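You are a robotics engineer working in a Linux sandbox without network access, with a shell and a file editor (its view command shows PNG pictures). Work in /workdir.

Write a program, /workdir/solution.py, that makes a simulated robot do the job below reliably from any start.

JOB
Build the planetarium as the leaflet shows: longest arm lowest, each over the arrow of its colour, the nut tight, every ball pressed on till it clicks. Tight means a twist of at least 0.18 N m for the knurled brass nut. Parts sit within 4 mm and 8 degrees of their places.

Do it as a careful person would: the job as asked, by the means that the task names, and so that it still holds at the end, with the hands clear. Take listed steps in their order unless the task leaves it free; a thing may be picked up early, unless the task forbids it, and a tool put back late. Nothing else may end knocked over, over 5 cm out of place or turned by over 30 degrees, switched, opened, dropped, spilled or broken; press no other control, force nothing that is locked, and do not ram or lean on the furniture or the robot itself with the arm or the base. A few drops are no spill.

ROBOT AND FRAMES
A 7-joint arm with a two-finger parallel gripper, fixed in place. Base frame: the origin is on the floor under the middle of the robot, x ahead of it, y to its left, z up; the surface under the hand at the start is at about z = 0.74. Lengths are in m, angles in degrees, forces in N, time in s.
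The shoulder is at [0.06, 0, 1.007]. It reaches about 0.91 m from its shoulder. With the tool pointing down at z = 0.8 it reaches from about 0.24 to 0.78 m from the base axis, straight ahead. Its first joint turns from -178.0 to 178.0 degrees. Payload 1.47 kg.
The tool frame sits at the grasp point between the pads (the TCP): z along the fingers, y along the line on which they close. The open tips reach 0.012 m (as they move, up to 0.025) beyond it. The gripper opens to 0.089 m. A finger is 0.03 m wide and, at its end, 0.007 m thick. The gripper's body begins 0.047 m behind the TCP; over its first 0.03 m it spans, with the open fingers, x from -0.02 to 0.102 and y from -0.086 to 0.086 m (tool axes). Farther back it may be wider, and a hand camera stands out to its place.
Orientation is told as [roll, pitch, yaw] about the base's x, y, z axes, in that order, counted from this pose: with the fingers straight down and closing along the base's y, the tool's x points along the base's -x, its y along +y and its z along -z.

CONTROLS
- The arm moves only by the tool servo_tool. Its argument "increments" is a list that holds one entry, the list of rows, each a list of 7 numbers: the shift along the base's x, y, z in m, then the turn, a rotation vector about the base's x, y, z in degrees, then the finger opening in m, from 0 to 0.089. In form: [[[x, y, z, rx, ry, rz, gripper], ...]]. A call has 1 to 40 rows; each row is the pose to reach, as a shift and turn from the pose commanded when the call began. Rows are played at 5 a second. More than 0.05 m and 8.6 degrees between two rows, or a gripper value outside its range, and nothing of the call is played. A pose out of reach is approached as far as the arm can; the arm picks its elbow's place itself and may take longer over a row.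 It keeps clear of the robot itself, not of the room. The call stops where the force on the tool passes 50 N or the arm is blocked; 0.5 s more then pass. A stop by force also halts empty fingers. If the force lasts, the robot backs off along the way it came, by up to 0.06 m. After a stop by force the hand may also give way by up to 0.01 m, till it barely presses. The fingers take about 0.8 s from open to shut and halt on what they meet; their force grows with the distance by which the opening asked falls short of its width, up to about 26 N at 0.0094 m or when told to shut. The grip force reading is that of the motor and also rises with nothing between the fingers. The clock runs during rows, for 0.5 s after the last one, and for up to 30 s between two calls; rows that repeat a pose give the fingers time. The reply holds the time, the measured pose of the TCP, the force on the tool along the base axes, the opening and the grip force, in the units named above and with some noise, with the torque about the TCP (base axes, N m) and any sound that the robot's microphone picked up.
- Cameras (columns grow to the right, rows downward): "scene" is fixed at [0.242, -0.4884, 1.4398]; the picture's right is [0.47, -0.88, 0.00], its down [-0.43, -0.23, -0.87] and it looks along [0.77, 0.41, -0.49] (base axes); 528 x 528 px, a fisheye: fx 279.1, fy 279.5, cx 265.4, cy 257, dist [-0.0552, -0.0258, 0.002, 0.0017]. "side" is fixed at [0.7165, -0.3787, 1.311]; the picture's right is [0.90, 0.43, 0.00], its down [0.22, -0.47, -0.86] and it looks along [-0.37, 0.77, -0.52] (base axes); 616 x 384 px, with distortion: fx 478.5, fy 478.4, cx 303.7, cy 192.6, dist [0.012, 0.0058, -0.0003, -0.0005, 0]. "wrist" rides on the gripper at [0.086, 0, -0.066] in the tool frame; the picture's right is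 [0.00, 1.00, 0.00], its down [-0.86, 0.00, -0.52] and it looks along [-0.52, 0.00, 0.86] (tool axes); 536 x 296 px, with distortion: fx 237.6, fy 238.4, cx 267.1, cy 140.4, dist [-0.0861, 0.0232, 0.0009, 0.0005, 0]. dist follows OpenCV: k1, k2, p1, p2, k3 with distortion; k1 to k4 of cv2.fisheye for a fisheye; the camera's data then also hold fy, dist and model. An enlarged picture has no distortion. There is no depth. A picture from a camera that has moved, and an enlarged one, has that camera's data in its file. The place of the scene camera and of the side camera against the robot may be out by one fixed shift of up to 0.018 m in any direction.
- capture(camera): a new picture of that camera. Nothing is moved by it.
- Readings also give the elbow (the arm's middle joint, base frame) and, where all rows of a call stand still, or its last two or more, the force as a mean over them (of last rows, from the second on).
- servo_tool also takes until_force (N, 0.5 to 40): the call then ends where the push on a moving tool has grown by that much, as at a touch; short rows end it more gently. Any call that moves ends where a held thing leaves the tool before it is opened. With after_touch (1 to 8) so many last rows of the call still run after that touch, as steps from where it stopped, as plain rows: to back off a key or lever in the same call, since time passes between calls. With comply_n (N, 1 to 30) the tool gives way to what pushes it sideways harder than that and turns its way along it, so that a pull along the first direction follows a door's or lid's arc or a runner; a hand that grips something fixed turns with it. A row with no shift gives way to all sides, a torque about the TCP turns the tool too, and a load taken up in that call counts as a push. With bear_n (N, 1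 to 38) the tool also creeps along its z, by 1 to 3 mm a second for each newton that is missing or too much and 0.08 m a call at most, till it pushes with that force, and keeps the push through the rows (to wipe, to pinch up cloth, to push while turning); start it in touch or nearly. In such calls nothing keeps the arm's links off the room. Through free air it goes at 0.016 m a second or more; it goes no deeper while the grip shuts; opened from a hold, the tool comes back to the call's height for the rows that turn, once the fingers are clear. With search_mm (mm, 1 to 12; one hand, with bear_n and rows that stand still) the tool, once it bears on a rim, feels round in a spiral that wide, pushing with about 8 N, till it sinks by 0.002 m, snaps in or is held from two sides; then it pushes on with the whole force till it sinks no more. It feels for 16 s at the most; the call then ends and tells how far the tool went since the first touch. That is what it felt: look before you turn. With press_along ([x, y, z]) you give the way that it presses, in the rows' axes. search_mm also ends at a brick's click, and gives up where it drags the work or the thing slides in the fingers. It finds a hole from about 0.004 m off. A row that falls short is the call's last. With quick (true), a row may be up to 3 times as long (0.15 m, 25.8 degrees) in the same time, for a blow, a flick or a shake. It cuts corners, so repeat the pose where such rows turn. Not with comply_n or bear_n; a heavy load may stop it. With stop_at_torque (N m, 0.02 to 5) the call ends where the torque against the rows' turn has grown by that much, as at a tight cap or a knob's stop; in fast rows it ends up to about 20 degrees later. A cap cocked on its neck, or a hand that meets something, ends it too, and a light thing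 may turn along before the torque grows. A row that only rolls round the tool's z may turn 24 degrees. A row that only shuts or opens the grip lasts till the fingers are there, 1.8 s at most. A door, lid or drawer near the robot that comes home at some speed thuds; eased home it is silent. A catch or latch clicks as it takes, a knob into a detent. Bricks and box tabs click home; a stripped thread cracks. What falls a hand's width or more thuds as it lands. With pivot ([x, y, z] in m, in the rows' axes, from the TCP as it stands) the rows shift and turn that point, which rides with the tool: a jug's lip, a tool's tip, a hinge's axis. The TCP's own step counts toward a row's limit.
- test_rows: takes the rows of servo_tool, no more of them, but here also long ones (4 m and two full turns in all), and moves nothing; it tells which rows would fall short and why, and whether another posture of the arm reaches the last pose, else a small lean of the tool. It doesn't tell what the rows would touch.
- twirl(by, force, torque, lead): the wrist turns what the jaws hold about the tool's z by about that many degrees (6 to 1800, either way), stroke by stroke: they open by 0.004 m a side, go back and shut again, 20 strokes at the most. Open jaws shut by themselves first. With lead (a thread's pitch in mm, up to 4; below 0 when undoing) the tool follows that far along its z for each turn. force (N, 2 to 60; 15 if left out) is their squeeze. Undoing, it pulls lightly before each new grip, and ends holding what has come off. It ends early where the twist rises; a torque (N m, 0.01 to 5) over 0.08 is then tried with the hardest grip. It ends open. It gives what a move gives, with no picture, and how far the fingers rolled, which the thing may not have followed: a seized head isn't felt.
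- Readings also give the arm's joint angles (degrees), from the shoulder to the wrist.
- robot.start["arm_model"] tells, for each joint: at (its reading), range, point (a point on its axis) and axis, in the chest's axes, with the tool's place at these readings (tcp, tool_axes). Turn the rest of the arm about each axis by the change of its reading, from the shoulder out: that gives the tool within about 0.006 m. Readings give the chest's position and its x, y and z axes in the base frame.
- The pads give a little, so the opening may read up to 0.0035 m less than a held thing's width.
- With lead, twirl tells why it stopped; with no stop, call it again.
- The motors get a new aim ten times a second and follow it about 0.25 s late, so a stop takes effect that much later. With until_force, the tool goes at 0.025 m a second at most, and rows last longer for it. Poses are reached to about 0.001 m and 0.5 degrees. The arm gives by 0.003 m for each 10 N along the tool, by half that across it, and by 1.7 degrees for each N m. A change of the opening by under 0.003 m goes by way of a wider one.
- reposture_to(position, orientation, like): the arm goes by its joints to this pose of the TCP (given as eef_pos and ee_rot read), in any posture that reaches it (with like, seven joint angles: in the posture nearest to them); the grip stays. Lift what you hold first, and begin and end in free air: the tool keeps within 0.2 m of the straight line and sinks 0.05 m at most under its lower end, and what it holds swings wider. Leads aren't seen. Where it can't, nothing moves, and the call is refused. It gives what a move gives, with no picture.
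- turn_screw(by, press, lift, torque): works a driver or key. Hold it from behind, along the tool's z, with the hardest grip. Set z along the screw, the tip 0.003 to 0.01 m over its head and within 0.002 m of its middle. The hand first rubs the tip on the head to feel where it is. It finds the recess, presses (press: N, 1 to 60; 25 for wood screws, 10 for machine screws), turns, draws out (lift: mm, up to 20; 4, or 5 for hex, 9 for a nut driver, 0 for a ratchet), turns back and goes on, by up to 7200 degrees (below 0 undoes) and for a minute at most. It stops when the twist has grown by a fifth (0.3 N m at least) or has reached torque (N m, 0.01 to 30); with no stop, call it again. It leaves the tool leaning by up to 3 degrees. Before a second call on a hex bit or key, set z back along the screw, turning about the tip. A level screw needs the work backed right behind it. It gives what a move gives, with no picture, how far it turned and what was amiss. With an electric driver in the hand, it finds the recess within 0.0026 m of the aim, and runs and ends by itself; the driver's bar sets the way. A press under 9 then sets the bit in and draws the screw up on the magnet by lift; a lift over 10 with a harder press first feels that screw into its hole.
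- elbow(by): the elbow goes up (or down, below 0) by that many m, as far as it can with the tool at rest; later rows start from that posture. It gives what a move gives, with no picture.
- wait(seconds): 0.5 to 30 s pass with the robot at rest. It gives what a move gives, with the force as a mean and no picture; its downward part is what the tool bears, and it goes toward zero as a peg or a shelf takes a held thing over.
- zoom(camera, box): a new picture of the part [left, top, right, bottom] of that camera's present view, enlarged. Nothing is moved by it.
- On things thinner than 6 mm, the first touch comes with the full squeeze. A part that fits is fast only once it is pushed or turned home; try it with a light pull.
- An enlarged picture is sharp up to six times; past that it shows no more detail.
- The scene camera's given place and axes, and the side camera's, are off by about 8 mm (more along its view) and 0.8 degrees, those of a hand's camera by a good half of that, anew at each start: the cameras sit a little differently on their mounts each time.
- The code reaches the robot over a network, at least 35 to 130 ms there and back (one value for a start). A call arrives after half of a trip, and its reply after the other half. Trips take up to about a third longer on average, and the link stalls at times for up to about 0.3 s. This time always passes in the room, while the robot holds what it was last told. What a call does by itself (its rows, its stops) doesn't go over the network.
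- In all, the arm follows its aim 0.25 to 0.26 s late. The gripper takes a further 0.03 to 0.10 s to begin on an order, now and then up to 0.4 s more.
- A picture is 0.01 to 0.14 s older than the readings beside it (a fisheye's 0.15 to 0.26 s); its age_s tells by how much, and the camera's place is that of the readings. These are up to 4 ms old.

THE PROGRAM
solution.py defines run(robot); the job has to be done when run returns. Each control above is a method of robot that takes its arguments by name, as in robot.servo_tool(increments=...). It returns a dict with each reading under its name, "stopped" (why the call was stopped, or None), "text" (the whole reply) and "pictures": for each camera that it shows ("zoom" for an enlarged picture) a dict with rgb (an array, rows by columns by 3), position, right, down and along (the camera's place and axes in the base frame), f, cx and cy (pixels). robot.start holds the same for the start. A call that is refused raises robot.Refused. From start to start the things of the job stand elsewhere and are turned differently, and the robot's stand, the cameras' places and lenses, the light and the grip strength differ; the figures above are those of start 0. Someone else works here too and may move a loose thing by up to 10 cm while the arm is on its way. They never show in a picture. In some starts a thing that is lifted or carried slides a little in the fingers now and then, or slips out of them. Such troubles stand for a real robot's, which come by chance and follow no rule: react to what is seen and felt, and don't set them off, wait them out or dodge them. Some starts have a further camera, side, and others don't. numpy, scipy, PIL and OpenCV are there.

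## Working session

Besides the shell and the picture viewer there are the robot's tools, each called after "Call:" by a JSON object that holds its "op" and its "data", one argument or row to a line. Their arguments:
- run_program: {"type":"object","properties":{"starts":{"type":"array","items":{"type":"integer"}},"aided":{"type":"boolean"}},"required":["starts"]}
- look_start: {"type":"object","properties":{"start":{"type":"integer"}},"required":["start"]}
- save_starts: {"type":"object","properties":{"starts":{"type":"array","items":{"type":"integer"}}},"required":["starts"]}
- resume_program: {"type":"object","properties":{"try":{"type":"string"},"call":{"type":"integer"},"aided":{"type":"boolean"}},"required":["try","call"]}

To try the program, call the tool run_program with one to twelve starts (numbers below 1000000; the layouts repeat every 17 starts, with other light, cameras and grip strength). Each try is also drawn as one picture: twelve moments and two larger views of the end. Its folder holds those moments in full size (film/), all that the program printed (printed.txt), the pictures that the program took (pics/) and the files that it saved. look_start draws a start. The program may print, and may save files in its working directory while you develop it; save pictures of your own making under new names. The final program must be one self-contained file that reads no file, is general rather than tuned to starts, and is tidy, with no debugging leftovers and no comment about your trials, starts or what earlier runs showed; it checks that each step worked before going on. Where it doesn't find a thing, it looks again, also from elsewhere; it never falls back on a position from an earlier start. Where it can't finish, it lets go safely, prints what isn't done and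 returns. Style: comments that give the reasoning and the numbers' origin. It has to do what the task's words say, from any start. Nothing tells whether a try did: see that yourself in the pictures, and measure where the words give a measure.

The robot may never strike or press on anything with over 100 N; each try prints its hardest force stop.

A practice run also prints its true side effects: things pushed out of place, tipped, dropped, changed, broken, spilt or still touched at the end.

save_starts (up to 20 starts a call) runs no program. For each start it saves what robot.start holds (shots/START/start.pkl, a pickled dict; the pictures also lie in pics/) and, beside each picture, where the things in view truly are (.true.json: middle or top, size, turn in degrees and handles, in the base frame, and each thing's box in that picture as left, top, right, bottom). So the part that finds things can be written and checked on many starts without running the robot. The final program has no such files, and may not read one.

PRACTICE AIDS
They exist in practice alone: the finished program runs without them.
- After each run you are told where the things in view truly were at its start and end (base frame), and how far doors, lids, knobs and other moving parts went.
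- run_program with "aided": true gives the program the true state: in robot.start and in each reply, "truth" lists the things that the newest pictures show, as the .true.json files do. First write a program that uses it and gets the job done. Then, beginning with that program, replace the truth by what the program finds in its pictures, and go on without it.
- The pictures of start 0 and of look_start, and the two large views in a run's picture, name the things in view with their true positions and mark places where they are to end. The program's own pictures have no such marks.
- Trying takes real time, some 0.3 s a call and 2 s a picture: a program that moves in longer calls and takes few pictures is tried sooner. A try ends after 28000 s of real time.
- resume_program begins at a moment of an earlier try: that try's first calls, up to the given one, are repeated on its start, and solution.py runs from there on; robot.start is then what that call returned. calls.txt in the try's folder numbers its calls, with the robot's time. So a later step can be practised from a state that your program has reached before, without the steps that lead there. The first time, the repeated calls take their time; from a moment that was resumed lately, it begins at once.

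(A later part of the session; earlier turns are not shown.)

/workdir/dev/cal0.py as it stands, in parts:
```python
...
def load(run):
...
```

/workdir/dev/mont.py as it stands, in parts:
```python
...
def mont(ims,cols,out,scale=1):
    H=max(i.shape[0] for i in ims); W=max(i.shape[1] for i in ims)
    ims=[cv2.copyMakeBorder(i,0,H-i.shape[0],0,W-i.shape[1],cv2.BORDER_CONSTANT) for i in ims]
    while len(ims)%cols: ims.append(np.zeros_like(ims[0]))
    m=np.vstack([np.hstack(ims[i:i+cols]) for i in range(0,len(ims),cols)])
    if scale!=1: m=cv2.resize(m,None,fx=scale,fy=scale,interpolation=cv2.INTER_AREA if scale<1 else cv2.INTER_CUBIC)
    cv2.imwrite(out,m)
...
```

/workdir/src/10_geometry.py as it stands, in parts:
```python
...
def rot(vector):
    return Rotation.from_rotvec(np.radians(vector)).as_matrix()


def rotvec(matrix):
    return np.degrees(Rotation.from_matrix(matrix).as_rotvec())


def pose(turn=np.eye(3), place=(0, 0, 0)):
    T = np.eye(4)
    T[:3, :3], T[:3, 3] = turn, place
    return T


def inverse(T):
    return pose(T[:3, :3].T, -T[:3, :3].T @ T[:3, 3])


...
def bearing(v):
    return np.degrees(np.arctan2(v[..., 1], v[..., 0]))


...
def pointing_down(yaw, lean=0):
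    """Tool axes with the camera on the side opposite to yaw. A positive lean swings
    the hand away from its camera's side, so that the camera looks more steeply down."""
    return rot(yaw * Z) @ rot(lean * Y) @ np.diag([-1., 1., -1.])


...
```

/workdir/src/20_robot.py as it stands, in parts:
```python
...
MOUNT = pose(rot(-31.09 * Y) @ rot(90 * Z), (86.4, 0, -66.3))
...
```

```bash
cd /workdir; cat dev/x0.py; cat dev/cal0.py; cat dev/meas.py; cat dev/mont.py; cat solution.py
```

```text
"""Small helper library for the exploratory runs."""
import numpy as np, pickle, time
from scipy.spatial.transform import Rotation as Rot
R0=np.diag([-1.,1,-1])
def rv(v): return Rot.from_rotvec(np.radians(v)).as_matrix()
def Rz(a): return rv([0,0,a])
def Ry(a): return rv([0,a,0])
def Rx(a): return rv([a,0,0])
def logr(R): return np.degrees(Rot.from_matrix(R).as_rotvec())
def eul(e): return Rz(e[2])@Ry(e[1])@Rx(e[0])@R0
CAM=np.array([.0865,0,-.0667]); ALONG=np.array([-.517,0,.856])
class X:
    def __init__(s,robot):
        s.r=robot; s.f=open("out.txt","w"); s.log=[('start',{},robot.start)]; s.n=0
        s.take(robot.start); s.cp=s.p.copy(); s.cR=s.R.copy(); s.g=0.089
    def take(s,d):
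        if 'eef_pos' in d:
            s.d=d; s.p=np.array(d['eef_pos']); s.R=eul(d['ee_rot']); s.q=np.array(d['joint angles'])
    def call(s,name,**k):
        d=getattr(s.r,name)(**k); s.n+=1; s.take(d); s.log.append((name,k,d)); return d
    def save(s): pickle.dump(s.log,open('log.pkl','wb'))
    def show(s,tag=''):
        d=s.d
        extra=[l for l in d['text'].split('\n') if l.split(':')[0] not in ('clock','eef_pos','ee_rot','force','mean force','ft_torque','finger_gap','grip_force','joint angles','elbow','chest position','chest axes',"joints allow a turn about the tool's z of")]
        f=lambda v:','.join('%.1f'%a for a in v)
        print(s.n,tag,f(s.p*1000),'err',f((s.p-s.cp)*1000),'F',f(d.get('mean force',d['force'])),'g %.1f/%.0f'%(d['finger_gap']*1000,d['grip_force']),d['stopped'] or '',' '.join(e for e in extra if e!=d['stopped']),file=s.f,flush=True)
    def go(s,p=None,R=None,g=None,step=.03,astep=7.,hold=2,tag='',spin=None,**k):
        p=s.cp if p is None else np.array(p,float); R=s.cR if R is None else R
        if g is not None: s.g=g
        dp=p-s.cp; w=logr(R@s.cR.T)
        n=max(1,int(np.ceil(max(np.linalg.norm(dp)/step,np.linalg.norm(w)/astep))))
        if n+hold>40:
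            s.go(s.cp+dp/2,rv(w/2)@s.cR,g,step,astep,0,**k); return s.go(p,R,g,step,astep,hold,tag,**k)
        rows=[list(map(float,[*(dp*i/n),*(w*i/n),s.g])) for i in range(1,n+1)]
        rows+=[rows[-1]]*hold
        d=s.call('servo_tool',increments=[rows],**k)
        s.cp,s.cR=p.copy(),R.copy()
        s.show(tag)
        if d['stopped'] or 'bear_n' in k or 'out of reach' in d['text']: s.cp,s.cR=s.p.copy(),s.R.copy()
        return d
    def fine(s,p,R=None,tol=.0003,n=8,tag='fine'):
        p=np.array(p,float); R=s.cR if R is None else R
        s.go(p,R,hold=3,tag=tag,step=.015)
        for i in range(n):
            e=p-s.p
            if np.linalg.norm(e[:2])<tol and abs(e[2])<.0007: break
            s.go(s.cp+e,hold=2,tag=' ~')
    def yaw_to(s,a):
        while True:
            cur=np.degrees(np.arctan2(-s.cR[1,0],-s.cR[0,0])); 
            break
    def look(s,pt,R,dist,ang=0,**k):
        """Place the tool so that pt lies dist from the camera, ang degrees under the picture's middle."""
        a=Ry(-ang)@ALONG
        return s.go(np.array(pt)-R@(CAM+a*dist),R,**k)
    def pix(s,pt):
        v=s.R.T@(np.array(pt)-s.p)-CAM
        down=np.cross(ALONG,[0,1,0]); z=v@ALONG
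        x,y=v[1]/z,v@down/z; r2=x*x+y*y; k=1-.0861*r2+.0232*r2*r2
        return 267.1+237.6*x*k,140.4+238.4*y*k,z
    def zoom(s,pt,size):
        u,v,z=s.pix(pt); h=max(237.6*size/z,49.3)/2; w=h*536/296
        u=np.clip(u,w,536-w); v=np.clip(v,h,296-h)
        return s.call('zoom',camera='wrist',box=[int(max(0,u-w)),int(max(0,v-h)),int(min(536,u+w)),int(min(296,v+h))])
    def zoomcam(s,cam,pt,size):
        c=s.log[0][2]['pictures'][cam]; v=np.array(pt)-c['position']; z=v@c['along']
        u,v=c['cx']+c['f']*(v@c['right'])/z,c['cy']+c['f']*(v@c['down'])/z
        H,W=c['rgb'].shape[:2]; h=c['f']*size/z/2; w=h*W/H
        return s.call('zoom',camera=cam,box=[int(max(0,u-w)),int(max(0,v-h)),int(min(W,u+w)),int(min(H,v+h))])
import pickle,numpy as np,cv2
from x0 import *
from scipy.optimize import least_squares
from scipy.ndimage import map_coordinates
np.set_printoptions(precision=4,suppress=True,linewidth=170)
def load(run):
    import glob
    log=pickle.load(open(glob.glob(f'/workdir/runs/{run}*/log.pkl')[0],'rb')); V=[]; last=None
    for i,(n,k,d) in enumerate(log):
        if 'eef_pos' in d: last=d
        if n=='zoom' and k['camera']=='wrist':
            p=d['pictures']['zoom']; A=np.array([p['right'],p['down'],p['along']]).T
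            u,_,vt=np.linalg.svd(A); A=u@vt
            V.append(dict(i=i,c=np.array(p['position']),A=A,f=p['f'],cx=p['cx'],cy=p['cy'],rgb=p['rgb'].astype(np.float32),p=np.array(last['eef_pos']),R=eul(last['ee_rot']),d=last))
    return V
def proj(v,P,he):
    A=v['A']@rv(he[3:6]); c=v['c']+v['A']@he[:3]/1000
    q=(P-c)@A
    return np.stack([v['cx']+v['f']*q[...,0]/q[...,2],v['cy']+v['f']*q[...,1]/q[...,2]],-1)
def tri(par):
    x,y,z,yaw,r0,r1,w=par; P=[];T=[]
    c=np.array([[r0,-w],[r1,0],[r0,w]])/1000
    s=np.linspace(.15,.85,8)[:,None]
    for k in range(8):
        R=Rz(yaw+45*k)[:2,:2]
        for a,b in ((0,1),(1,2),(2,0)):
            P.append((c[a]+(c[b]-c[a])*s)@R.T); T.append(np.tile(R@(c[b]-c[a])/np.linalg.norm(c[b]-c[a]),(8,1)))
    P=np.vstack(P);T=np.vstack(T)
    return np.c_[P+[x/1000,y/1000],np.full(len(P),z/1000)],np.c_[T,np.zeros(len(T))]
def edges(v,uv,n,rng):
    s=np.arange(-rng-1.5,rng+1.51,.5); g=uv[:,None]+s[None,:,None]*n[:,None]
    im=cv2.remap(v['rgb'],g[...,0].astype(np.float32),g[...,1].astype(np.float32),cv2.INTER_LINEAR)
    d=(im[:,:-4]-im[:,4:]).max(-1); j=d[:,1:-1].argmax(1)+1; r=np.arange(len(j))
    a,b,c=d[r,j-1],d[r,j],d[r,j+1]; o=np.clip(.5*(a-c)/np.minimum(a-2*b+c,-1e-6),-1,1)
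    return uv+n*(s[j+2]+o*.5)[:,None],b
def calib(V,par,he,free_shape=True,show=True):
    x=np.r_[he,par,0]
    for rng in (14,8,5,3,2,2):
        P,T=tri(x[6:13]); M=[]
        for v in V:
            uv=proj(v,P,x); t=proj(v,P+T*1e-4,x)-uv; t/=np.linalg.norm(t,axis=1)[:,None]; n=np.c_[-t[:,1],t[:,0]]
            e,b=edges(v,uv,n,rng); M.append((e,n,b>25))
        def res(x,split=False):
            P,_=tri(x[6:13]); r=[((proj(v,P,x)-e)*n).sum(1)[ok] for v,(e,n,ok) in zip(V,M)]
            return r if split else np.concatenate(r)
        x=least_squares(res,x,loss='cauchy',f_scale=rng/8).x
    if show: print(x, [round(float(np.median(np.abs(r))),2) for r in res(x,True)])
    if show>1:
      for k,v in enumerate(V):
        s=least_squares(lambda d:res(x+np.r_[d[0],d[1],d[2],0,0,d[3],np.zeros(8)],True)[k],np.zeros(4),loss='cauchy',f_scale=.25)
        print(s.x,np.median(np.abs(s.fun)))
    return x
if __name__=='__main__':
    V=load('004')
    for v in V[::2]: print(v['R'].T@(v['c']-v['p']),logr(v['R'].T@v['A']@(V[0]['R'].T@V[0]['A']).T),v['f'])
    x=calib(V[::2],[364,475,758,-48,56,82,14],np.zeros(6),show=2)
    calib(V[::4],x[6:13],x[:6]); calib(V[2::4],x[6:13],x[:6])
from cal0 import *
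from mont import mont
def frame(x,y,z,yaw=0,pitch=0,roll=0):
    T=np.eye(4); T[:3,:3]=Rz(yaw)@Ry(pitch)@Rx(roll); T[:3,3]=x,y,z; return T
def circ(r,z,x=0,y=0,n=64):
    a=np.arange(n)*2*np.pi/n; return np.c_[x+r*np.cos(a),y+r*np.sin(a),np.full(n,z)]
def cyl(r,z0,z1,x=0,y=0,r1=None): return np.vstack([circ(r,z0,x,y),circ(r if r1 is None else r1,z1,x,y)])
def box(x0,x1,y0,y1,z0,z1): return np.array([[x,y,z] for x in (x0,x1) for y in (y0,y1) for z in (z0,z1)],float)
def sph(r,z=0,x=0,y=0,n=3000):
    i=np.arange(n)+.5; c=1-2*i/n; s=np.sqrt(1-c*c); a=i*2.399963
    return np.c_[x+r*s*np.cos(a),y+r*s*np.sin(a),z+r*c]
def W(T,P): return (P@T[:3,:3].T+T[:3,3])/1000
def fit(V,he,model,par,fixed=(),rngs=(10,6,4,3,2,2),out=None,scale=1):
    """model(par)->T,[solids],[loops]"""
    names=[k for k in par if k not in fixed]; par=dict(par)
    for rng in rngs:
        T,S,L=model(par); M=[]
        for v in V:
            U=[proj(v,W(T,s),he) for s in S+L]; H=[cv2.convexHull(u.astype(np.float32),returnPoints=False)[:,0] for u in U]
            off=np.cumsum([0]+[len(u) for u in U]); ia=[];ib=[];tt=[];UV=[];N=[]
            for k,(u,h) in enumerate(zip(U,H)):
                a,b=h,np.roll(h,-1); ln=np.linalg.norm(u[b]-u[a],axis=1); cum=np.r_[0,np.cumsum(ln)]
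                s=np.arange(1,cum[-1],3.); j=np.searchsorted(cum,s)-1; t=(s-cum[j])/ln[j]
                uv=u[a[j]]*(1-t[:,None])+u[b[j]]*t[:,None]; d=(u[b[j]]-u[a[j]])/ln[j][:,None]; n=np.c_[d[:,1],-d[:,0]]
                ok=(uv[:,0]>5)&(uv[:,0]<530)&(uv[:,1]>5)&(uv[:,1]<288)
                if k<len(S):
                  for m in range(len(S)):
                    if m!=k: ok&=np.array([cv2.pointPolygonTest(U[m][H[m]].astype(np.float32),(float(p[0]),float(p[1])),True)<-1.0 for p in uv])
                ia+=list(off[k]+a[j][ok]); ib+=list(off[k]+b[j][ok]); tt+=list(t[ok]); UV+=list(uv[ok]); N+=list(n[ok])
            uv=np.array(UV); n=np.array(N)
            s=np.arange(-rng-1.5,rng+1.51,.5); g=uv[:,None]+s[None,:,None]*n[:,None]
            im=cv2.remap(np.sqrt(v['rgb']*255),g[...,0].astype(np.float32),g[...,1].astype(np.float32),cv2.INTER_LINEAR)
            d=np.linalg.norm(im[:,:-4]-im[:,4:],axis=-1); j=d[:,1:-1].argmax(1)+1; r=np.arange(len(j))
            a,b,c=d[r,j-1],d[r,j],d[r,j+1]; o=np.clip(.5*(a-c)/np.minimum(a-2*b+c,-1e-6),-1,1)
            M.append((np.array(ia),np.array(ib),np.array(tt)[:,None],uv+n*(s[j+2]+o*.5)[:,None],n,np.clip(b/25,0,1),uv))
        x0=np.array([par[k] for k in names],float)
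        def res(x):
            T,S,L=model({**par,**dict(zip(names,x))}); P=W(T,np.vstack(S+L))
            return np.concatenate([((proj(v,P[a]*(1-t)+P[b]*t,he)-e)*n).sum(1)*w for v,(a,b,t,e,n,w,_) in zip(V,M)]+[(x-x0)*.3])
        s=least_squares(res,x0,loss='cauchy',f_scale=rng/5); par.update(zip(names,s.x))
    print({k:round(float(par[k]),2) for k in names},'med',np.median(np.abs(s.fun)).round(2))
    if out is not None:
        for v,m in zip(V,M):
            im=v['rgb'][...,::-1].astype(np.uint8).copy()
            for p in m[-1]: im[int(round(p[1])),int(round(p[0]))]=255,0,255
            out.append(im)
    return par
import sys,cv2,glob,numpy as np
def mont(ims,cols,out,scale=1):
    H=max(i.shape[0] for i in ims); W=max(i.shape[1] for i in ims)
    ims=[cv2.copyMakeBorder(i,0,H-i.shape[0],0,W-i.shape[1],cv2.BORDER_CONSTANT) for i in ims]
    while len(ims)%cols: ims.append(np.zeros_like(ims[0]))
    m=np.vstack([np.hstack(ims[i:i+cols]) for i in range(0,len(ims),cols)])
    if scale!=1: m=cv2.resize(m,None,fx=scale,fy=scale,interpolation=cv2.INTER_AREA if scale<1 else cv2.INTER_CUBIC)
    cv2.imwrite(out,m)
if __name__=='__main__':
    run=sorted(glob.glob(f'/workdir/runs/{sys.argv[1]}*'))[-1]; cols=int(sys.argv[2]); ims=[]
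    fs=sorted(glob.glob(run+'/pics/*.png'),key=lambda f:int(f.split('/')[-1].split('_')[0])); gain=1; scale=1
    for a in sys.argv[3:]:
        if a[0]=='g': gain=float(a[1:]); continue
        if a[0]=='s': scale=float(a[1:]); continue
        lo,hi=(a.split('-')*2)[:2]
        for f in fs:
            n=int(f.split('/')[-1].split('_')[0])
            if int(lo)<=n<=int(hi):
                im=cv2.imread(f)
                if gain!=1: im=(255*(im/255.)**(1/gain)).astype(np.uint8)
                cv2.putText(im,str(n),(3,14),0,.5,(0,255,255),1); ims.append(im)
    mont(ims,cols,'/workdir/v/a.png',scale)
import sys; sys.path.insert(0,'/workdir/dev')
from x0 import *
def run(robot):
    x=X(robot); t=time.time()
    try:
        x.go([.45,-.15,1.05],Rz(90)@R0)
        x.go([.45,-.1,1.1],Rz(90)@Ry(-70)@R0,hold=4)
        x.call('capture',camera='wrist')
        x.go([.45,-.1,1.1],Rz(135)@Ry(-70)@R0,hold=4)
        x.call('capture',camera='wrist')
        x.call('capture',camera='scene')
        print(time.time()-t)
    finally: x.save()
```

View /workdir/start0/pics/000_scene.png

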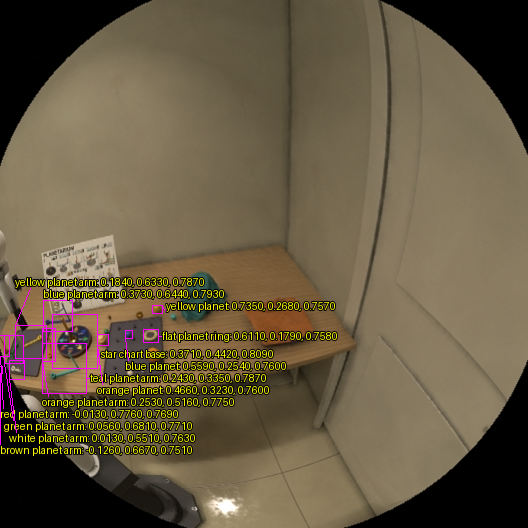

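View /workdir/start0/pics/000_side.png

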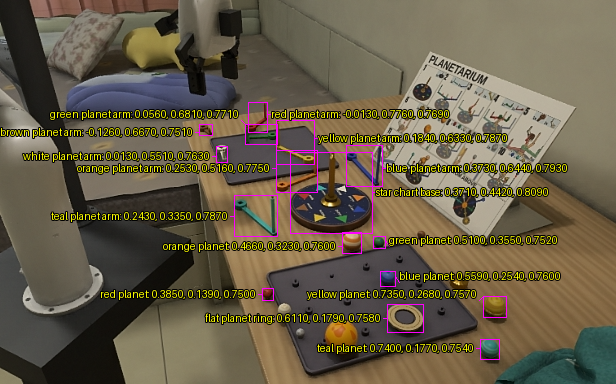

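View /workdir/start0/pics/000_wrist.png

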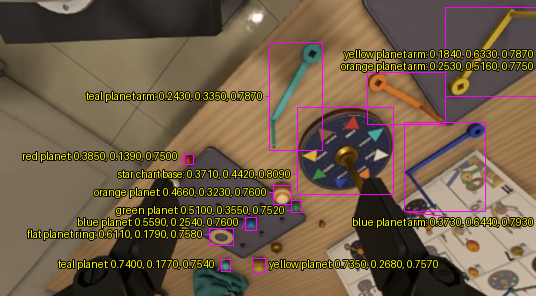

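```bash
cd /workdir; ls runs/005_start8 runs/005_start8/pics | head -80; ls shots/0 shots/0/pics; python3 -c "
import json
d=json.load(open('shots/0/pics/000_scene.true.json'))
print(json.dumps(d)[:1500])"; python3 - <<'E'
import pickle
d=pickle.load(open('/workdir/shots/0/start.pkl','rb'))
for k,v in d.items():
    if k=='pictures':
        for c,p in v.items(): print(c,{a:(b if a!='rgb' else b.shape) for a,b in p.items()})
    elif k!='text': print(k,v)
E
```

```text
runs/005_start8:
calls.txt
film
film.png
log.pkl
out.txt
pics
printed.txt
solution.py

runs/005_start8/pics:
000_scene.json
000_scene.png
000_side.json
000_side.png
000_wrist.json
000_wrist.png
004_zoom.json
004_zoom.png
006_zoom.json
006_zoom.png
009_zoom.json
009_zoom.png
011_zoom.json
011_zoom.png
014_zoom.json
014_zoom.png
017_zoom.json
017_zoom.png
021_zoom.json
021_zoom.png
022_zoom.json
022_zoom.png
023_zoom.json
023_zoom.png
027_zoom.json
027_zoom.png
029_zoom.json
029_zoom.png
032_zoom.json
032_zoom.png
034_zoom.json
034_zoom.png
037_zoom.json
037_zoom.png
039_zoom.json
039_zoom.png
041_zoom.json
041_zoom.png
044_zoom.json
044_zoom.png
048_zoom.json
048_zoom.png
050_zoom.json
050_zoom.png
053_zoom.json
053_zoom.png
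055_zoom.json
055_zoom.png
058_zoom.json
058_zoom.png
060_zoom.json
060_zoom.png
063_zoom.json
063_zoom.png
065_zoom.json
065_zoom.png
068_zoom.json
068_zoom.png
070_zoom.json
070_zoom.png
073_zoom.json
073_zoom.png
075_zoom.json
075_zoom.png
078_zoom.json
078_zoom.png
080_zoom.json
080_zoom.png
083_zoom.json
shots/0:
pics
start.pkl

shots/0/pics:
000_scene.json
000_scene.png
000_scene.true.json
000_side.json
000_side.png
000_side.true.json
000_wrist.json
000_wrist.png
000_wrist.true.json
{"time_s": 0.0, "things": [{"name": "star chart base", "centre": [0.371, 0.442, 0.809], "size": [0.18, 0.18, 0.139], "yaw": -45.0, "tilt": 0, "foot_top_z": [0.74, 0.879], "box": [52, 314, 97, 368]}, {"name": "blue planet arm", "centre": [0.373, 0.644, 0.793], "size": [0.165, 0.028, 0.107], "yaw": -45.0, "tilt": 0, "foot_top_z": [0.739, 0.847], "box": [43, 300, 72, 331]}, {"name": "teal planet arm", "centre": [0.243, 0.335, 0.787], "size": [0.15, 0.028, 0.095], "yaw": -27.0, "tilt": 0, "foot_top_z": [0.739, 0.835], "box": [42, 343, 86, 393]}, {"name": "yellow planet arm", "centre": [0.184, 0.633, 0.787], "size": [0.135, 0.028, 0.082], "yaw": 161.0, "tilt": 0, "foot_top_z": [0.745, 0.829], "box": [15, 325, 46, 358]}, {"name": "flat planet ring", "centre": [0.611, 0.179, 0.758], "size": [0.056, 0.056, 0.004], "yaw": -45.0, "tilt": 0, "foot_top_z": [0.756, 0.76], "box": [143, 329, 158, 342]}, {"name": "orange planet arm", "centre": [0.253, 0.516, 0.775], "size": [0.12, 0.028, 0.07], "yaw": 64.0, "tilt": 0, "foot_top_z": [0.739, 0.811], "box": [42, 328, 55, 361]}, {"name": "red planet arm", "centre": [-0.013, 0.776, 0.769], "size": [0.105, 0.028, 0.058], "yaw": 91.0, "tilt": 0, "foot_top_z": [0.739, 0.799], "box": [-2, 335, 9, 356]}, {"name": "green planet arm", "centre": [0.056, 0.681, 0.771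], "size": [0.09, 0.048, 0.05], "yaw": -150.0, "tilt": 1, "foot_top_z": [0.745, 0.796], "box": [4, 335, 23, 363]}, {"name": "white planet arm", "centre": [0.013, 0.551, 0.763], "size": [0.075,
stopped None
clock 0.0
eef_pos [0.201, 0.2943, 1.0519]
ee_rot [0.0, 0.0, 0.0]
force [0.9, -0.8, -0.5]
ft_torque [-0.01, 0.01, 0.02]
finger_gap 0.0887
grip_force 0.0
joint angles [65.4, -29.9, -0.8, 130.8, -0.4, 79.2, -115.2]
elbow [0.0195, -0.0919, 1.2873]
chest position [0.0001, -0.0, 1.0072]
chest axes [[1.0, -0.0002, 0.0], [0.0002, 1.0, 0.0], [0.0, 0.0, 1.0]]
scene {'position': array([ 0.242 , -0.4884,  1.4398]), 'right': array([ 0.4683, -0.8835,  0.    ]), 'down': array([-0.4321, -0.229 , -0.8723]), 'along': array([ 0.7707,  0.4085, -0.489 ]), 'f': 279.1, 'cx': 265.4, 'cy': 257.0, 'fy': 279.5, 'dist': array([-0.0552, -0.0258,  0.002 ,  0.0017]), 'model': 'fisheye', 'age_s': 0.239, 'rgb': (528, 528, 3)}
wrist {'position': array([0.1136, 0.2946, 1.1187]), 'right': array([ 1.8e-03,  1.0e+00, -4.0e-04]), 'down': array([ 0.8556, -0.0014,  0.5177]), 'along': array([ 0.5177, -0.0013, -0.8556]), 'f': 237.6, 'cx': 267.1, 'cy': 140.4, 'fy': 238.4, 'dist': array([-0.0861,  0.0232,  0.0009,  0.0005,  0.    ]), 'model': 'radial', 'age_s': 0.093, 'rgb': (296, 536, 3)}
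side {'position': array([ 0.7165, -0.3787,  1.311 ]), 'right': array([0.9028, 0.4301, 0.    ]), 'down': array([ 0.2225, -0.4669, -0.8559]), 'along': array([-0.3681,  0.7727, -0.5172]), 'f': 478.5, 'cx': 303.7, 'cy': 192.6, 'fy': 478.4, 'dist': array([ 0.012 ,  0.0058, -0.0003, -0.0005,  0.    ]), 'model': 'radial', 'age_s': 0.086, 'rgb': (384, 616, 3)}
arm_model {'at': [65.4, -29.94, -0.76, 130.77, -0.39, 79.16, -115.18], 'range': [[-175.0, 175.0], [-116.0, 118.0], [-175.0, 175.0], [-3.0, 181.0], [-175.0, 175.0], [-95.0, 178.0], [-175.0, 175.0]], 'point': [[0.06, 0.0, 0.0], [0.06, 0.0, 0.0], [-0.0009, -0.133, 0.2539], [0.0187, -0.0919, 0.2801], [0.1685, 0.2255, 0.2918], [0.1685, 0.2255, 0.2918], [0.2009, 0.2942, 0.1948]], 'axis': [[0.0, 0.0, 1.0], [-0.9092, 0.4163, 0.0], [-0.2078, -0.4538, 0.8665], [-0.9043, 0.4268, 0.0067], [0.418, 0.8888, -0.1879], [-0.9049, 0.4256, 0.0], [0.0, 0.0, -1.0]], 'slides': [False, False, False, False, False, False, False], 'tcp': [0.2009, 0.2942, 0.045], 'tool_axes': [[-1.0, 0.0002, 0.0], [0.0002, 1.0, 0.0], [0.0, 0.0, -1.0]]}
```

```bash
cd /workdir; python3 dev/mont.py 005 4 s0.75 1-100; cat runs/005_start8/solution.py; cat runs/004_start8/solution.py
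```

```text
import sys; sys.path.insert(0,'/workdir/dev')
from x0 import *
def run(robot):
    x=X(robot)
    B=np.array([0.364,0.475,0.758])
    c=robot.start['pictures']['side']
    def side(u,v,z):
        d=c['along']+c['right']*(u-c['cx'])/c['f']+c['down']*(v-c['cy'])/c['f']
        return c['position']+d*(z-c['position'][2])/d[2]
    off=np.array([.61,.416,.76])-side(403,231,.76)
    try:
        x.go([.4,.25,1.02],Rz(-90)@R0,g=.089)
        for yaw,ty,d in ((-90,0,.27),(-90,0,.45),(-140,25,.25),(-140,25,.42),(-200,0,.27),(-50,0,.27)):
            x.look(B,Rz(yaw)@Ry(ty)@R0,d,-8,hold=5); x.zoom(B,.2)
        x.go(x.cp+[0,0,.08])
        x.look(B+[0,0,.07],Rz(-190)@Ry(-25)@R0,.25,-10,hold=5); x.zoom(B+[0,0,.11],.04); x.zoom(B+[0,0,.01],.05); x.zoom(B+[0,0,.05],.16)
        x.go([.3,.4,1.0],Rz(-100)@R0)
        for p,yaw in (([.23,.352,.76],-100),([.029,.588,.75],-130),([.149,.737,.755],-100),([.032,.751,.745],-90)):
            for ty in (31,0):
                x.look(p,Rz(yaw+(180 if 0 else 0))@Ry(ty)@R0,.27,0,hold=5); x.zoom(p,.11 if p[0]>.2 else .07)
        x.go([.3,.4,1.02],Rz(-100)@R0)
        things=dict(sun=side(322,254,.765)+off,nut=side(321,285,.752)+off,white=side(219,280,.753)+off,brown=side(351,239,.75)+off,moon=side(418,245,.748)+off,blue=[.513,.365,.756],teal=[.527,.333,.759],yellow=[.61,.416,.757],green=[.651,.281,.758],ring=[.611,.179,.758],red=[.548,.083,.755],orange=[.588,.03,.76])
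        print({k:np.round(v,3).tolist() for k,v in things.items()})
        for n,p in things.items():
            for yaw,ty in ((-100,20),(-60,-20)):
                x.look(p,Rz(yaw)@Ry(ty)@R0,.25,-10,hold=5,tag=n); x.zoom(p,.065 if n in('sun','ring') else .05)
    finally: x.save()
import sys; sys.path.insert(0,'/workdir/dev')
from x0 import *
def run(robot):
    x=X(robot)
    B=np.array([0.364,0.475,0.758])
    try:
        # gripper shape from the side camera
        for yaw,g in ((-90,.089),(-160,.089),(-160,.02),(-70,.02)):
            x.go([.47,-.02,.93],Rz(yaw)@R0,g=g,hold=4)
            x.zoomcam('side',[.47,-.02,1.0],.24)
            x.zoomcam('side',[.47,-.02,.96],.13)
        x.go([.4,.25,1.02],Rz(-90)@R0,g=.089)
        for yaw,tx,ty in ((-90,0,0),(-30,0,0),(10,0,0),(-30,0,25),(-90,20,20),(-90,-20,20),(-140,0,25),(-190,0,10),(-230,0,0),(-190,0,-15)):
            R=Rz(yaw)@Rx(tx)@Ry(ty)@R0
            x.look(B,R,.33,-5,hold=4)
            x.zoom(B,.2)
            x.zoom(B+[0,0,.11],.05)
        x.go(hold=5); 
        for d in (.0002,.0002,.0005,.001,-.0002,-.0002,-.0005,-.001):
            x.go(x.cp+[d,0,0],hold=3)
        for i in range(3): x.call('wait',seconds=1); x.show()
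    finally: x.save()
```

View /workdir/v/a.png

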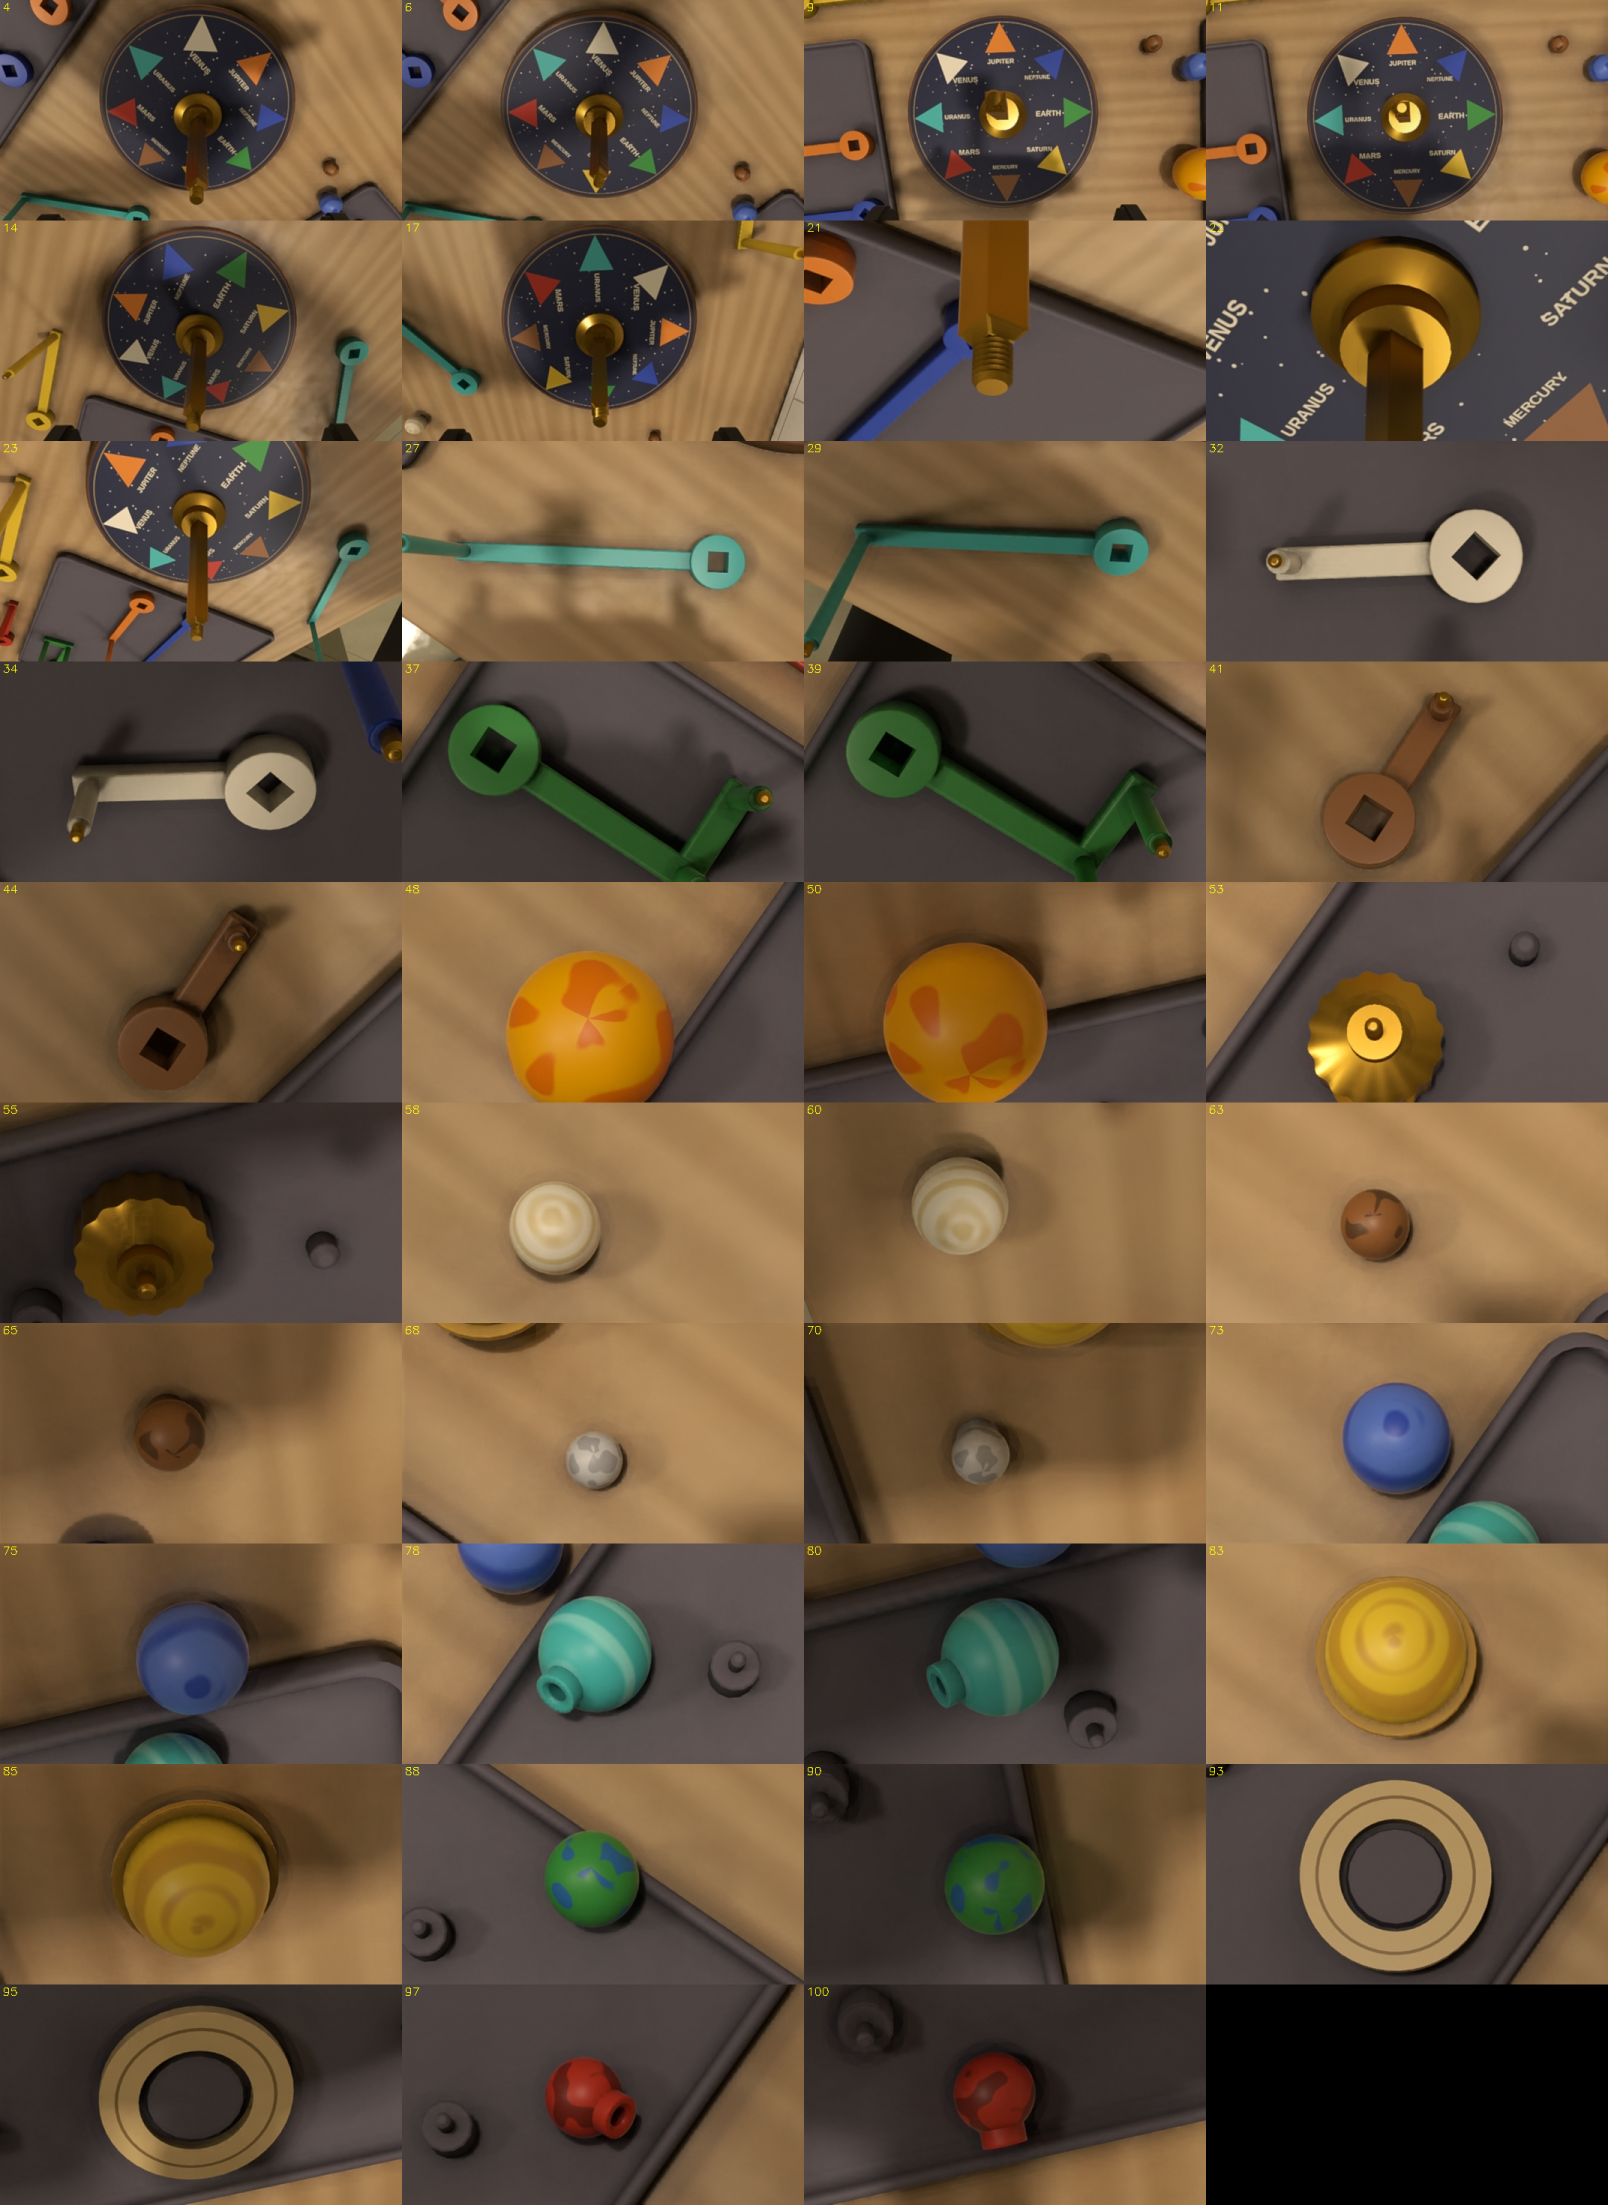

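```bash
cd /workdir; cat > dev/t.py <<'E'
import pickle,sys,numpy as np
exec(open('/workdir/src/10_geometry.py').read()); exec(open('/workdir/src/20_robot.py').read())
np.set_printoptions(precision=2,suppress=True,linewidth=170)
def tp(d): return pose(Rotation.from_euler("xyz", d["ee_rot"], degrees=True).as_matrix() @ pointing_down(0), 1000*np.array(d["eef_pos"]))
def cp(p): return pose(rot(rotvec(np.array([p['right'],p['down'],p['along']]).T)),1000*np.array(p['position']))
for s in range(17):
    d=pickle.load(open(f'/workdir/shots/{s}/start.pkl','rb')); p=d['pictures']['wrist']
    T=tp(d); C=cp(p)@inverse(MOUNT)
    print(s,T[:3,3],d['ee_rot'],C[:3,3]-T[:3,3],rotvec(C[:3,:3]@T[:3,:3].T),p['f'],p['cx'],p['cy'],p['dist'][:2],p['rgb'].shape, list(d['pictures']))
log=pickle.load(open('/workdir/runs/005_start8/log.pkl','rb'))
k=0
for n,a,d in log:
    if 'eef_pos' in d: T=tp(d)
    if n=='zoom':
        k+=1
        if k%3: continue
        C=cp(d['pictures']['zoom']); print(bearing(-T[:3,0]).round(),C[:3,3]-(T@MOUNT)[:3,3],rotvec(C[:3,:3]@(T@MOUNT)[:3,:3].T),a['box'],{k:v for k,v in d['pictures']['zoom'].items() if k in('f','cx','cy','fy')},list(d))
E
python3 dev/t.py
```

```text
0 [ 201.   294.3 1051.9] [0.0, 0.0, 0.0] [-0.9   0.12  0.63] [-0.02 -0.09 -0.11] 237.6 267.1 140.4 [-0.09  0.02] (296, 536, 3) ['scene', 'wrist', 'side']
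1 [ 164.8  447.3 1077.4] [0.0, 0.0, 0.0] [0.55 0.13 0.34] [0.1  0.04 0.07] 237.6 267.1 140.4 [-0.09  0.02] (296, 536, 3) ['scene', 'wrist', 'side']
2 [ 417.6  198.9 1062.4] [0.0, 0.0, 0.0] [0.04 0.71 0.45] [-0.14 -0.03 -0.09] 237.6 267.1 140.4 [-0.09  0.02] (296, 536, 3) ['scene', 'wrist', 'side']
3 [ 355.5 -301.8 1002.5] [0.0, 0.0, 0.0] [0.45 1.18 0.46] [ 0.06 -0.04  0.07] 237.6 267.1 140.4 [-0.09  0.02] (296, 536, 3) ['scene', 'wrist', 'side']
4 [  21.8  500.8 1017.5] [0.0, 0.0, 0.0] [ 0.77 -0.41  0.29] [-0.02 -0.06 -0.13] 237.6 267.1 140.4 [-0.09  0.02] (296, 536, 3) ['scene', 'wrist', 'side']
5 [ 319.9  351.3 1063.1] [0.0, 0.0, 0.0] [-0.37  0.71  0.47] [-0.04 -0.11  0.04] 237.6 267.1 140.4 [-0.09  0.02] (296, 536, 3) ['scene', 'wrist', 'side']
6 [ 401.6  149.7 1036.7] [0.0, 0.0, 0.0] [-0.8  -0.33  0.5 ] [-0.03 -0.    0.  ] 237.6 267.1 140.4 [-0.09  0.02] (296, 536, 3) ['scene', 'wrist', 'side']
7 [ 474.8  129.6 1052.5] [0.0, 0.0, 0.0] [ 0.7  -1.01  0.6 ] [ 0.07 -0.   -0.13] 237.6 267.1 140.4 [-0.09  0.02] (296, 536, 3) ['scene', 'wrist', 'side']
8 [ 488.5  -24.7 1058.3] [0.0, 0.0, 0.0] [0.92 0.3  0.45] [ 0.02 -0.1  -0.08] 237.6 267.1 140.4 [-0.09  0.02] (296, 536, 3) ['scene', 'wrist', 'side']
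9 [ 456.4   36.2 1059.3] [0.0, 0.0, 0.0] [-0.69 -0.07  0.34] [ 0.03 -0.09 -0.07] 237.6 267.1 140.4 [-0.09  0.02] (296, 536, 3) ['scene', 'wrist', 'side']
10 [ 460.4  -47.9 1040.3] [0.0, 0.0, 0.0] [-0.62  0.21  0.58] [-0.03  0.01 -0.03] 237.6 267.1 140.4 [-0.09  0.02] (296, 536, 3) ['scene', 'wrist', 'side']
11 [ 228.  -334.4  999.4] [0.0, 0.0, 0.0] [0.14 0.99 0.25] [ 0.15 -0.03 -0.05] 237.6 267.1 140.4 [-0.09  0.02] (296, 536, 3) ['scene', 'wrist', 'side']
12 [ 351.3 -273.3  999.7] [0.0, 0.0, 0.0] [-0.08 -1.2   0.76] [-0.08 -0.11 -0.07] 237.6 267.1 140.4 [-0.09  0.02] (296, 536, 3) ['scene', 'wrist', 'side']
13 [ 395.8 -239.7 1043.2] [0.0, 0.0, 0.0] [-0.89 -0.23  0.51] [ 0.02 -0.01  0.03] 237.6 267.1 140.4 [-0.09  0.02] (296, 536, 3) ['scene', 'wrist', 'side']
14 [ 470.3 -161.3 1012.6] [0.0, 0.0, 0.0] [-0.62 -0.79  0.47] [-0.02  0.02  0.02] 237.6 267.1 140.4 [-0.09  0.02] (296, 536, 3) ['scene', 'wrist', 'side']
15 [ 402.3 -351.5 1038.2] [0.0, 0.0, 0.0] [ 0.33 -0.87  0.43] [-0.05 -0.02 -0.01] 237.6 267.1 140.4 [-0.09  0.02] (296, 536, 3) ['scene', 'wrist', 'side']
16 [ 346.3 -240.   983.4] [0.0, 0.0, 0.0] [0.69 0.66 0.51] [-0.03 -0.07 -0.07] 237.6 267.1 140.4 [-0.09  0.02] (296, 536, 3) ['scene', 'wrist', 'side']
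-140.0 [1.24 0.09 0.31] [-0.    0.1   0.01] [75, 0, 446, 205] {'f': 318.8, 'cx': 278.3, 'cy': 202.3} ['stopped', 'text', '1.34 times; it has an f, cx and cy of its own', 'pictures']
-50.0 [ 0.89 -0.01  0.6 ] [ 0.08 -0.01  0.  ] [99, 14, 440, 202] {'f': 351.1, 'cx': 264.3, 'cy': 198.4} ['stopped', 'text', '1.48 times; it has an f, cx and cy of its own', 'pictures']
170.0 [1.24 0.07 0.73] [ 0.04  0.01 -0.04] [122, 17, 399, 170] {'f': 435.3, 'cx': 281.6, 'cy': 237.7} ['stopped', 'text', '1.83 times; it has an f, cx and cy of its own', 'pictures']
-130.0 [ 1.   -0.02  0.67] [ 0.06  0.01 -0.01] [204, 101, 323, 166] {'f': 1061.4, 'cx': 284.5, 'cy': 177.8} ['stopped', 'text', '4.47 times; it has an f, cx and cy of its own', 'pictures']
-100.0 [ 1.19 -0.01  1.06] [0.05 0.   0.02] [204, 107, 326, 174] {'f': 1036.0, 'cx': 277.3, 'cy': 146.4} ['stopped', 'text', '4.36 times; it has an f, cx and cy of its own', 'pictures']
-100.0 [ 1.04 -0.1   0.43] [0.05 0.03 0.04] [208, 56, 321, 118] {'f': 1102.5, 'cx': 280.5, 'cy': 397.0} ['stopped', 'text', '4.64 times; it has an f, cx and cy of its own', 'pictures']
-60.0 [0.86 0.08 0.34] [-0.02 -0.03 -0.05] [247, 84, 340, 135] {'f': 1351.7, 'cx': 115.4, 'cy': 324.2} ['stopped', 'text', '5.69 times; it has an f, cx and cy of its own', 'pictures']
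-100.0 [1.08 0.05 0.49] [0.04 0.01 0.02] [220, 63, 309, 112] {'f': 1399.0, 'cx': 283.6, 'cy': 460.4} ['stopped', 'text', '5.89 times; it has an f, cx and cy of its own', 'pictures']
-60.0 [ 0.95 -0.04  0.47] [ 0.   -0.07 -0.01] [248, 83, 341, 135] {'f': 1325.8, 'cx': 112.4, 'cy': 323.7} ['stopped', 'text', '5.58 times; it has an f, cx and cy of its own', 'pictures']
-100.0 [0.96 0.32 0.49] [-0.02 -0.    0.  ] [218, 61, 307, 110] {'f': 1399.0, 'cx': 295.7, 'cy': 472.3} ['stopped', 'text', '5.89 times; it has an f, cx and cy of its own', 'pictures']
-60.0 [0.76 0.18 0.24] [-0.06 -0.02 -0.04] [245, 83, 339, 135] {'f': 1325.8, 'cx': 126.8, 'cy': 323.7} ['stopped', 'text', '5.58 times; it has an f, cx and cy of its own', 'pictures']
-100.0 [1.05 0.12 0.36] [-0.01  0.01  0.01] [208, 56, 321, 119] {'f': 1086.8, 'cx': 280.3, 'cy': 391.3} ['stopped', 'text', '4.57 times; it has an f, cx and cy of its own', 'pictures']
-60.0 [ 0.86 -0.19  0.54] [ 0.03  0.02 -0.01] [246, 82, 340, 134] {'f': 1325.8, 'cx': 121.1, 'cy': 329.3} ['stopped', 'text', '5.58 times; it has an f, cx and cy of its own', 'pictures']
```

```bash
cd /workdir; python3 - <<'E'
import sys; sys.path.insert(0,'dev')
from mont import *
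import pickle
ims=[pickle.load(open(f'/workdir/shots/{s}/start.pkl','rb'))['pictures']['wrist']['rgb'][...,::-1].copy() for s in range(17)]
for i,m in enumerate(ims): cv2.putText(m,str(i),(3,24),0,.9,(0,255,255),2)
mont(ims,4,'v/a.png',.7)
E
```

```text
(no output)
```

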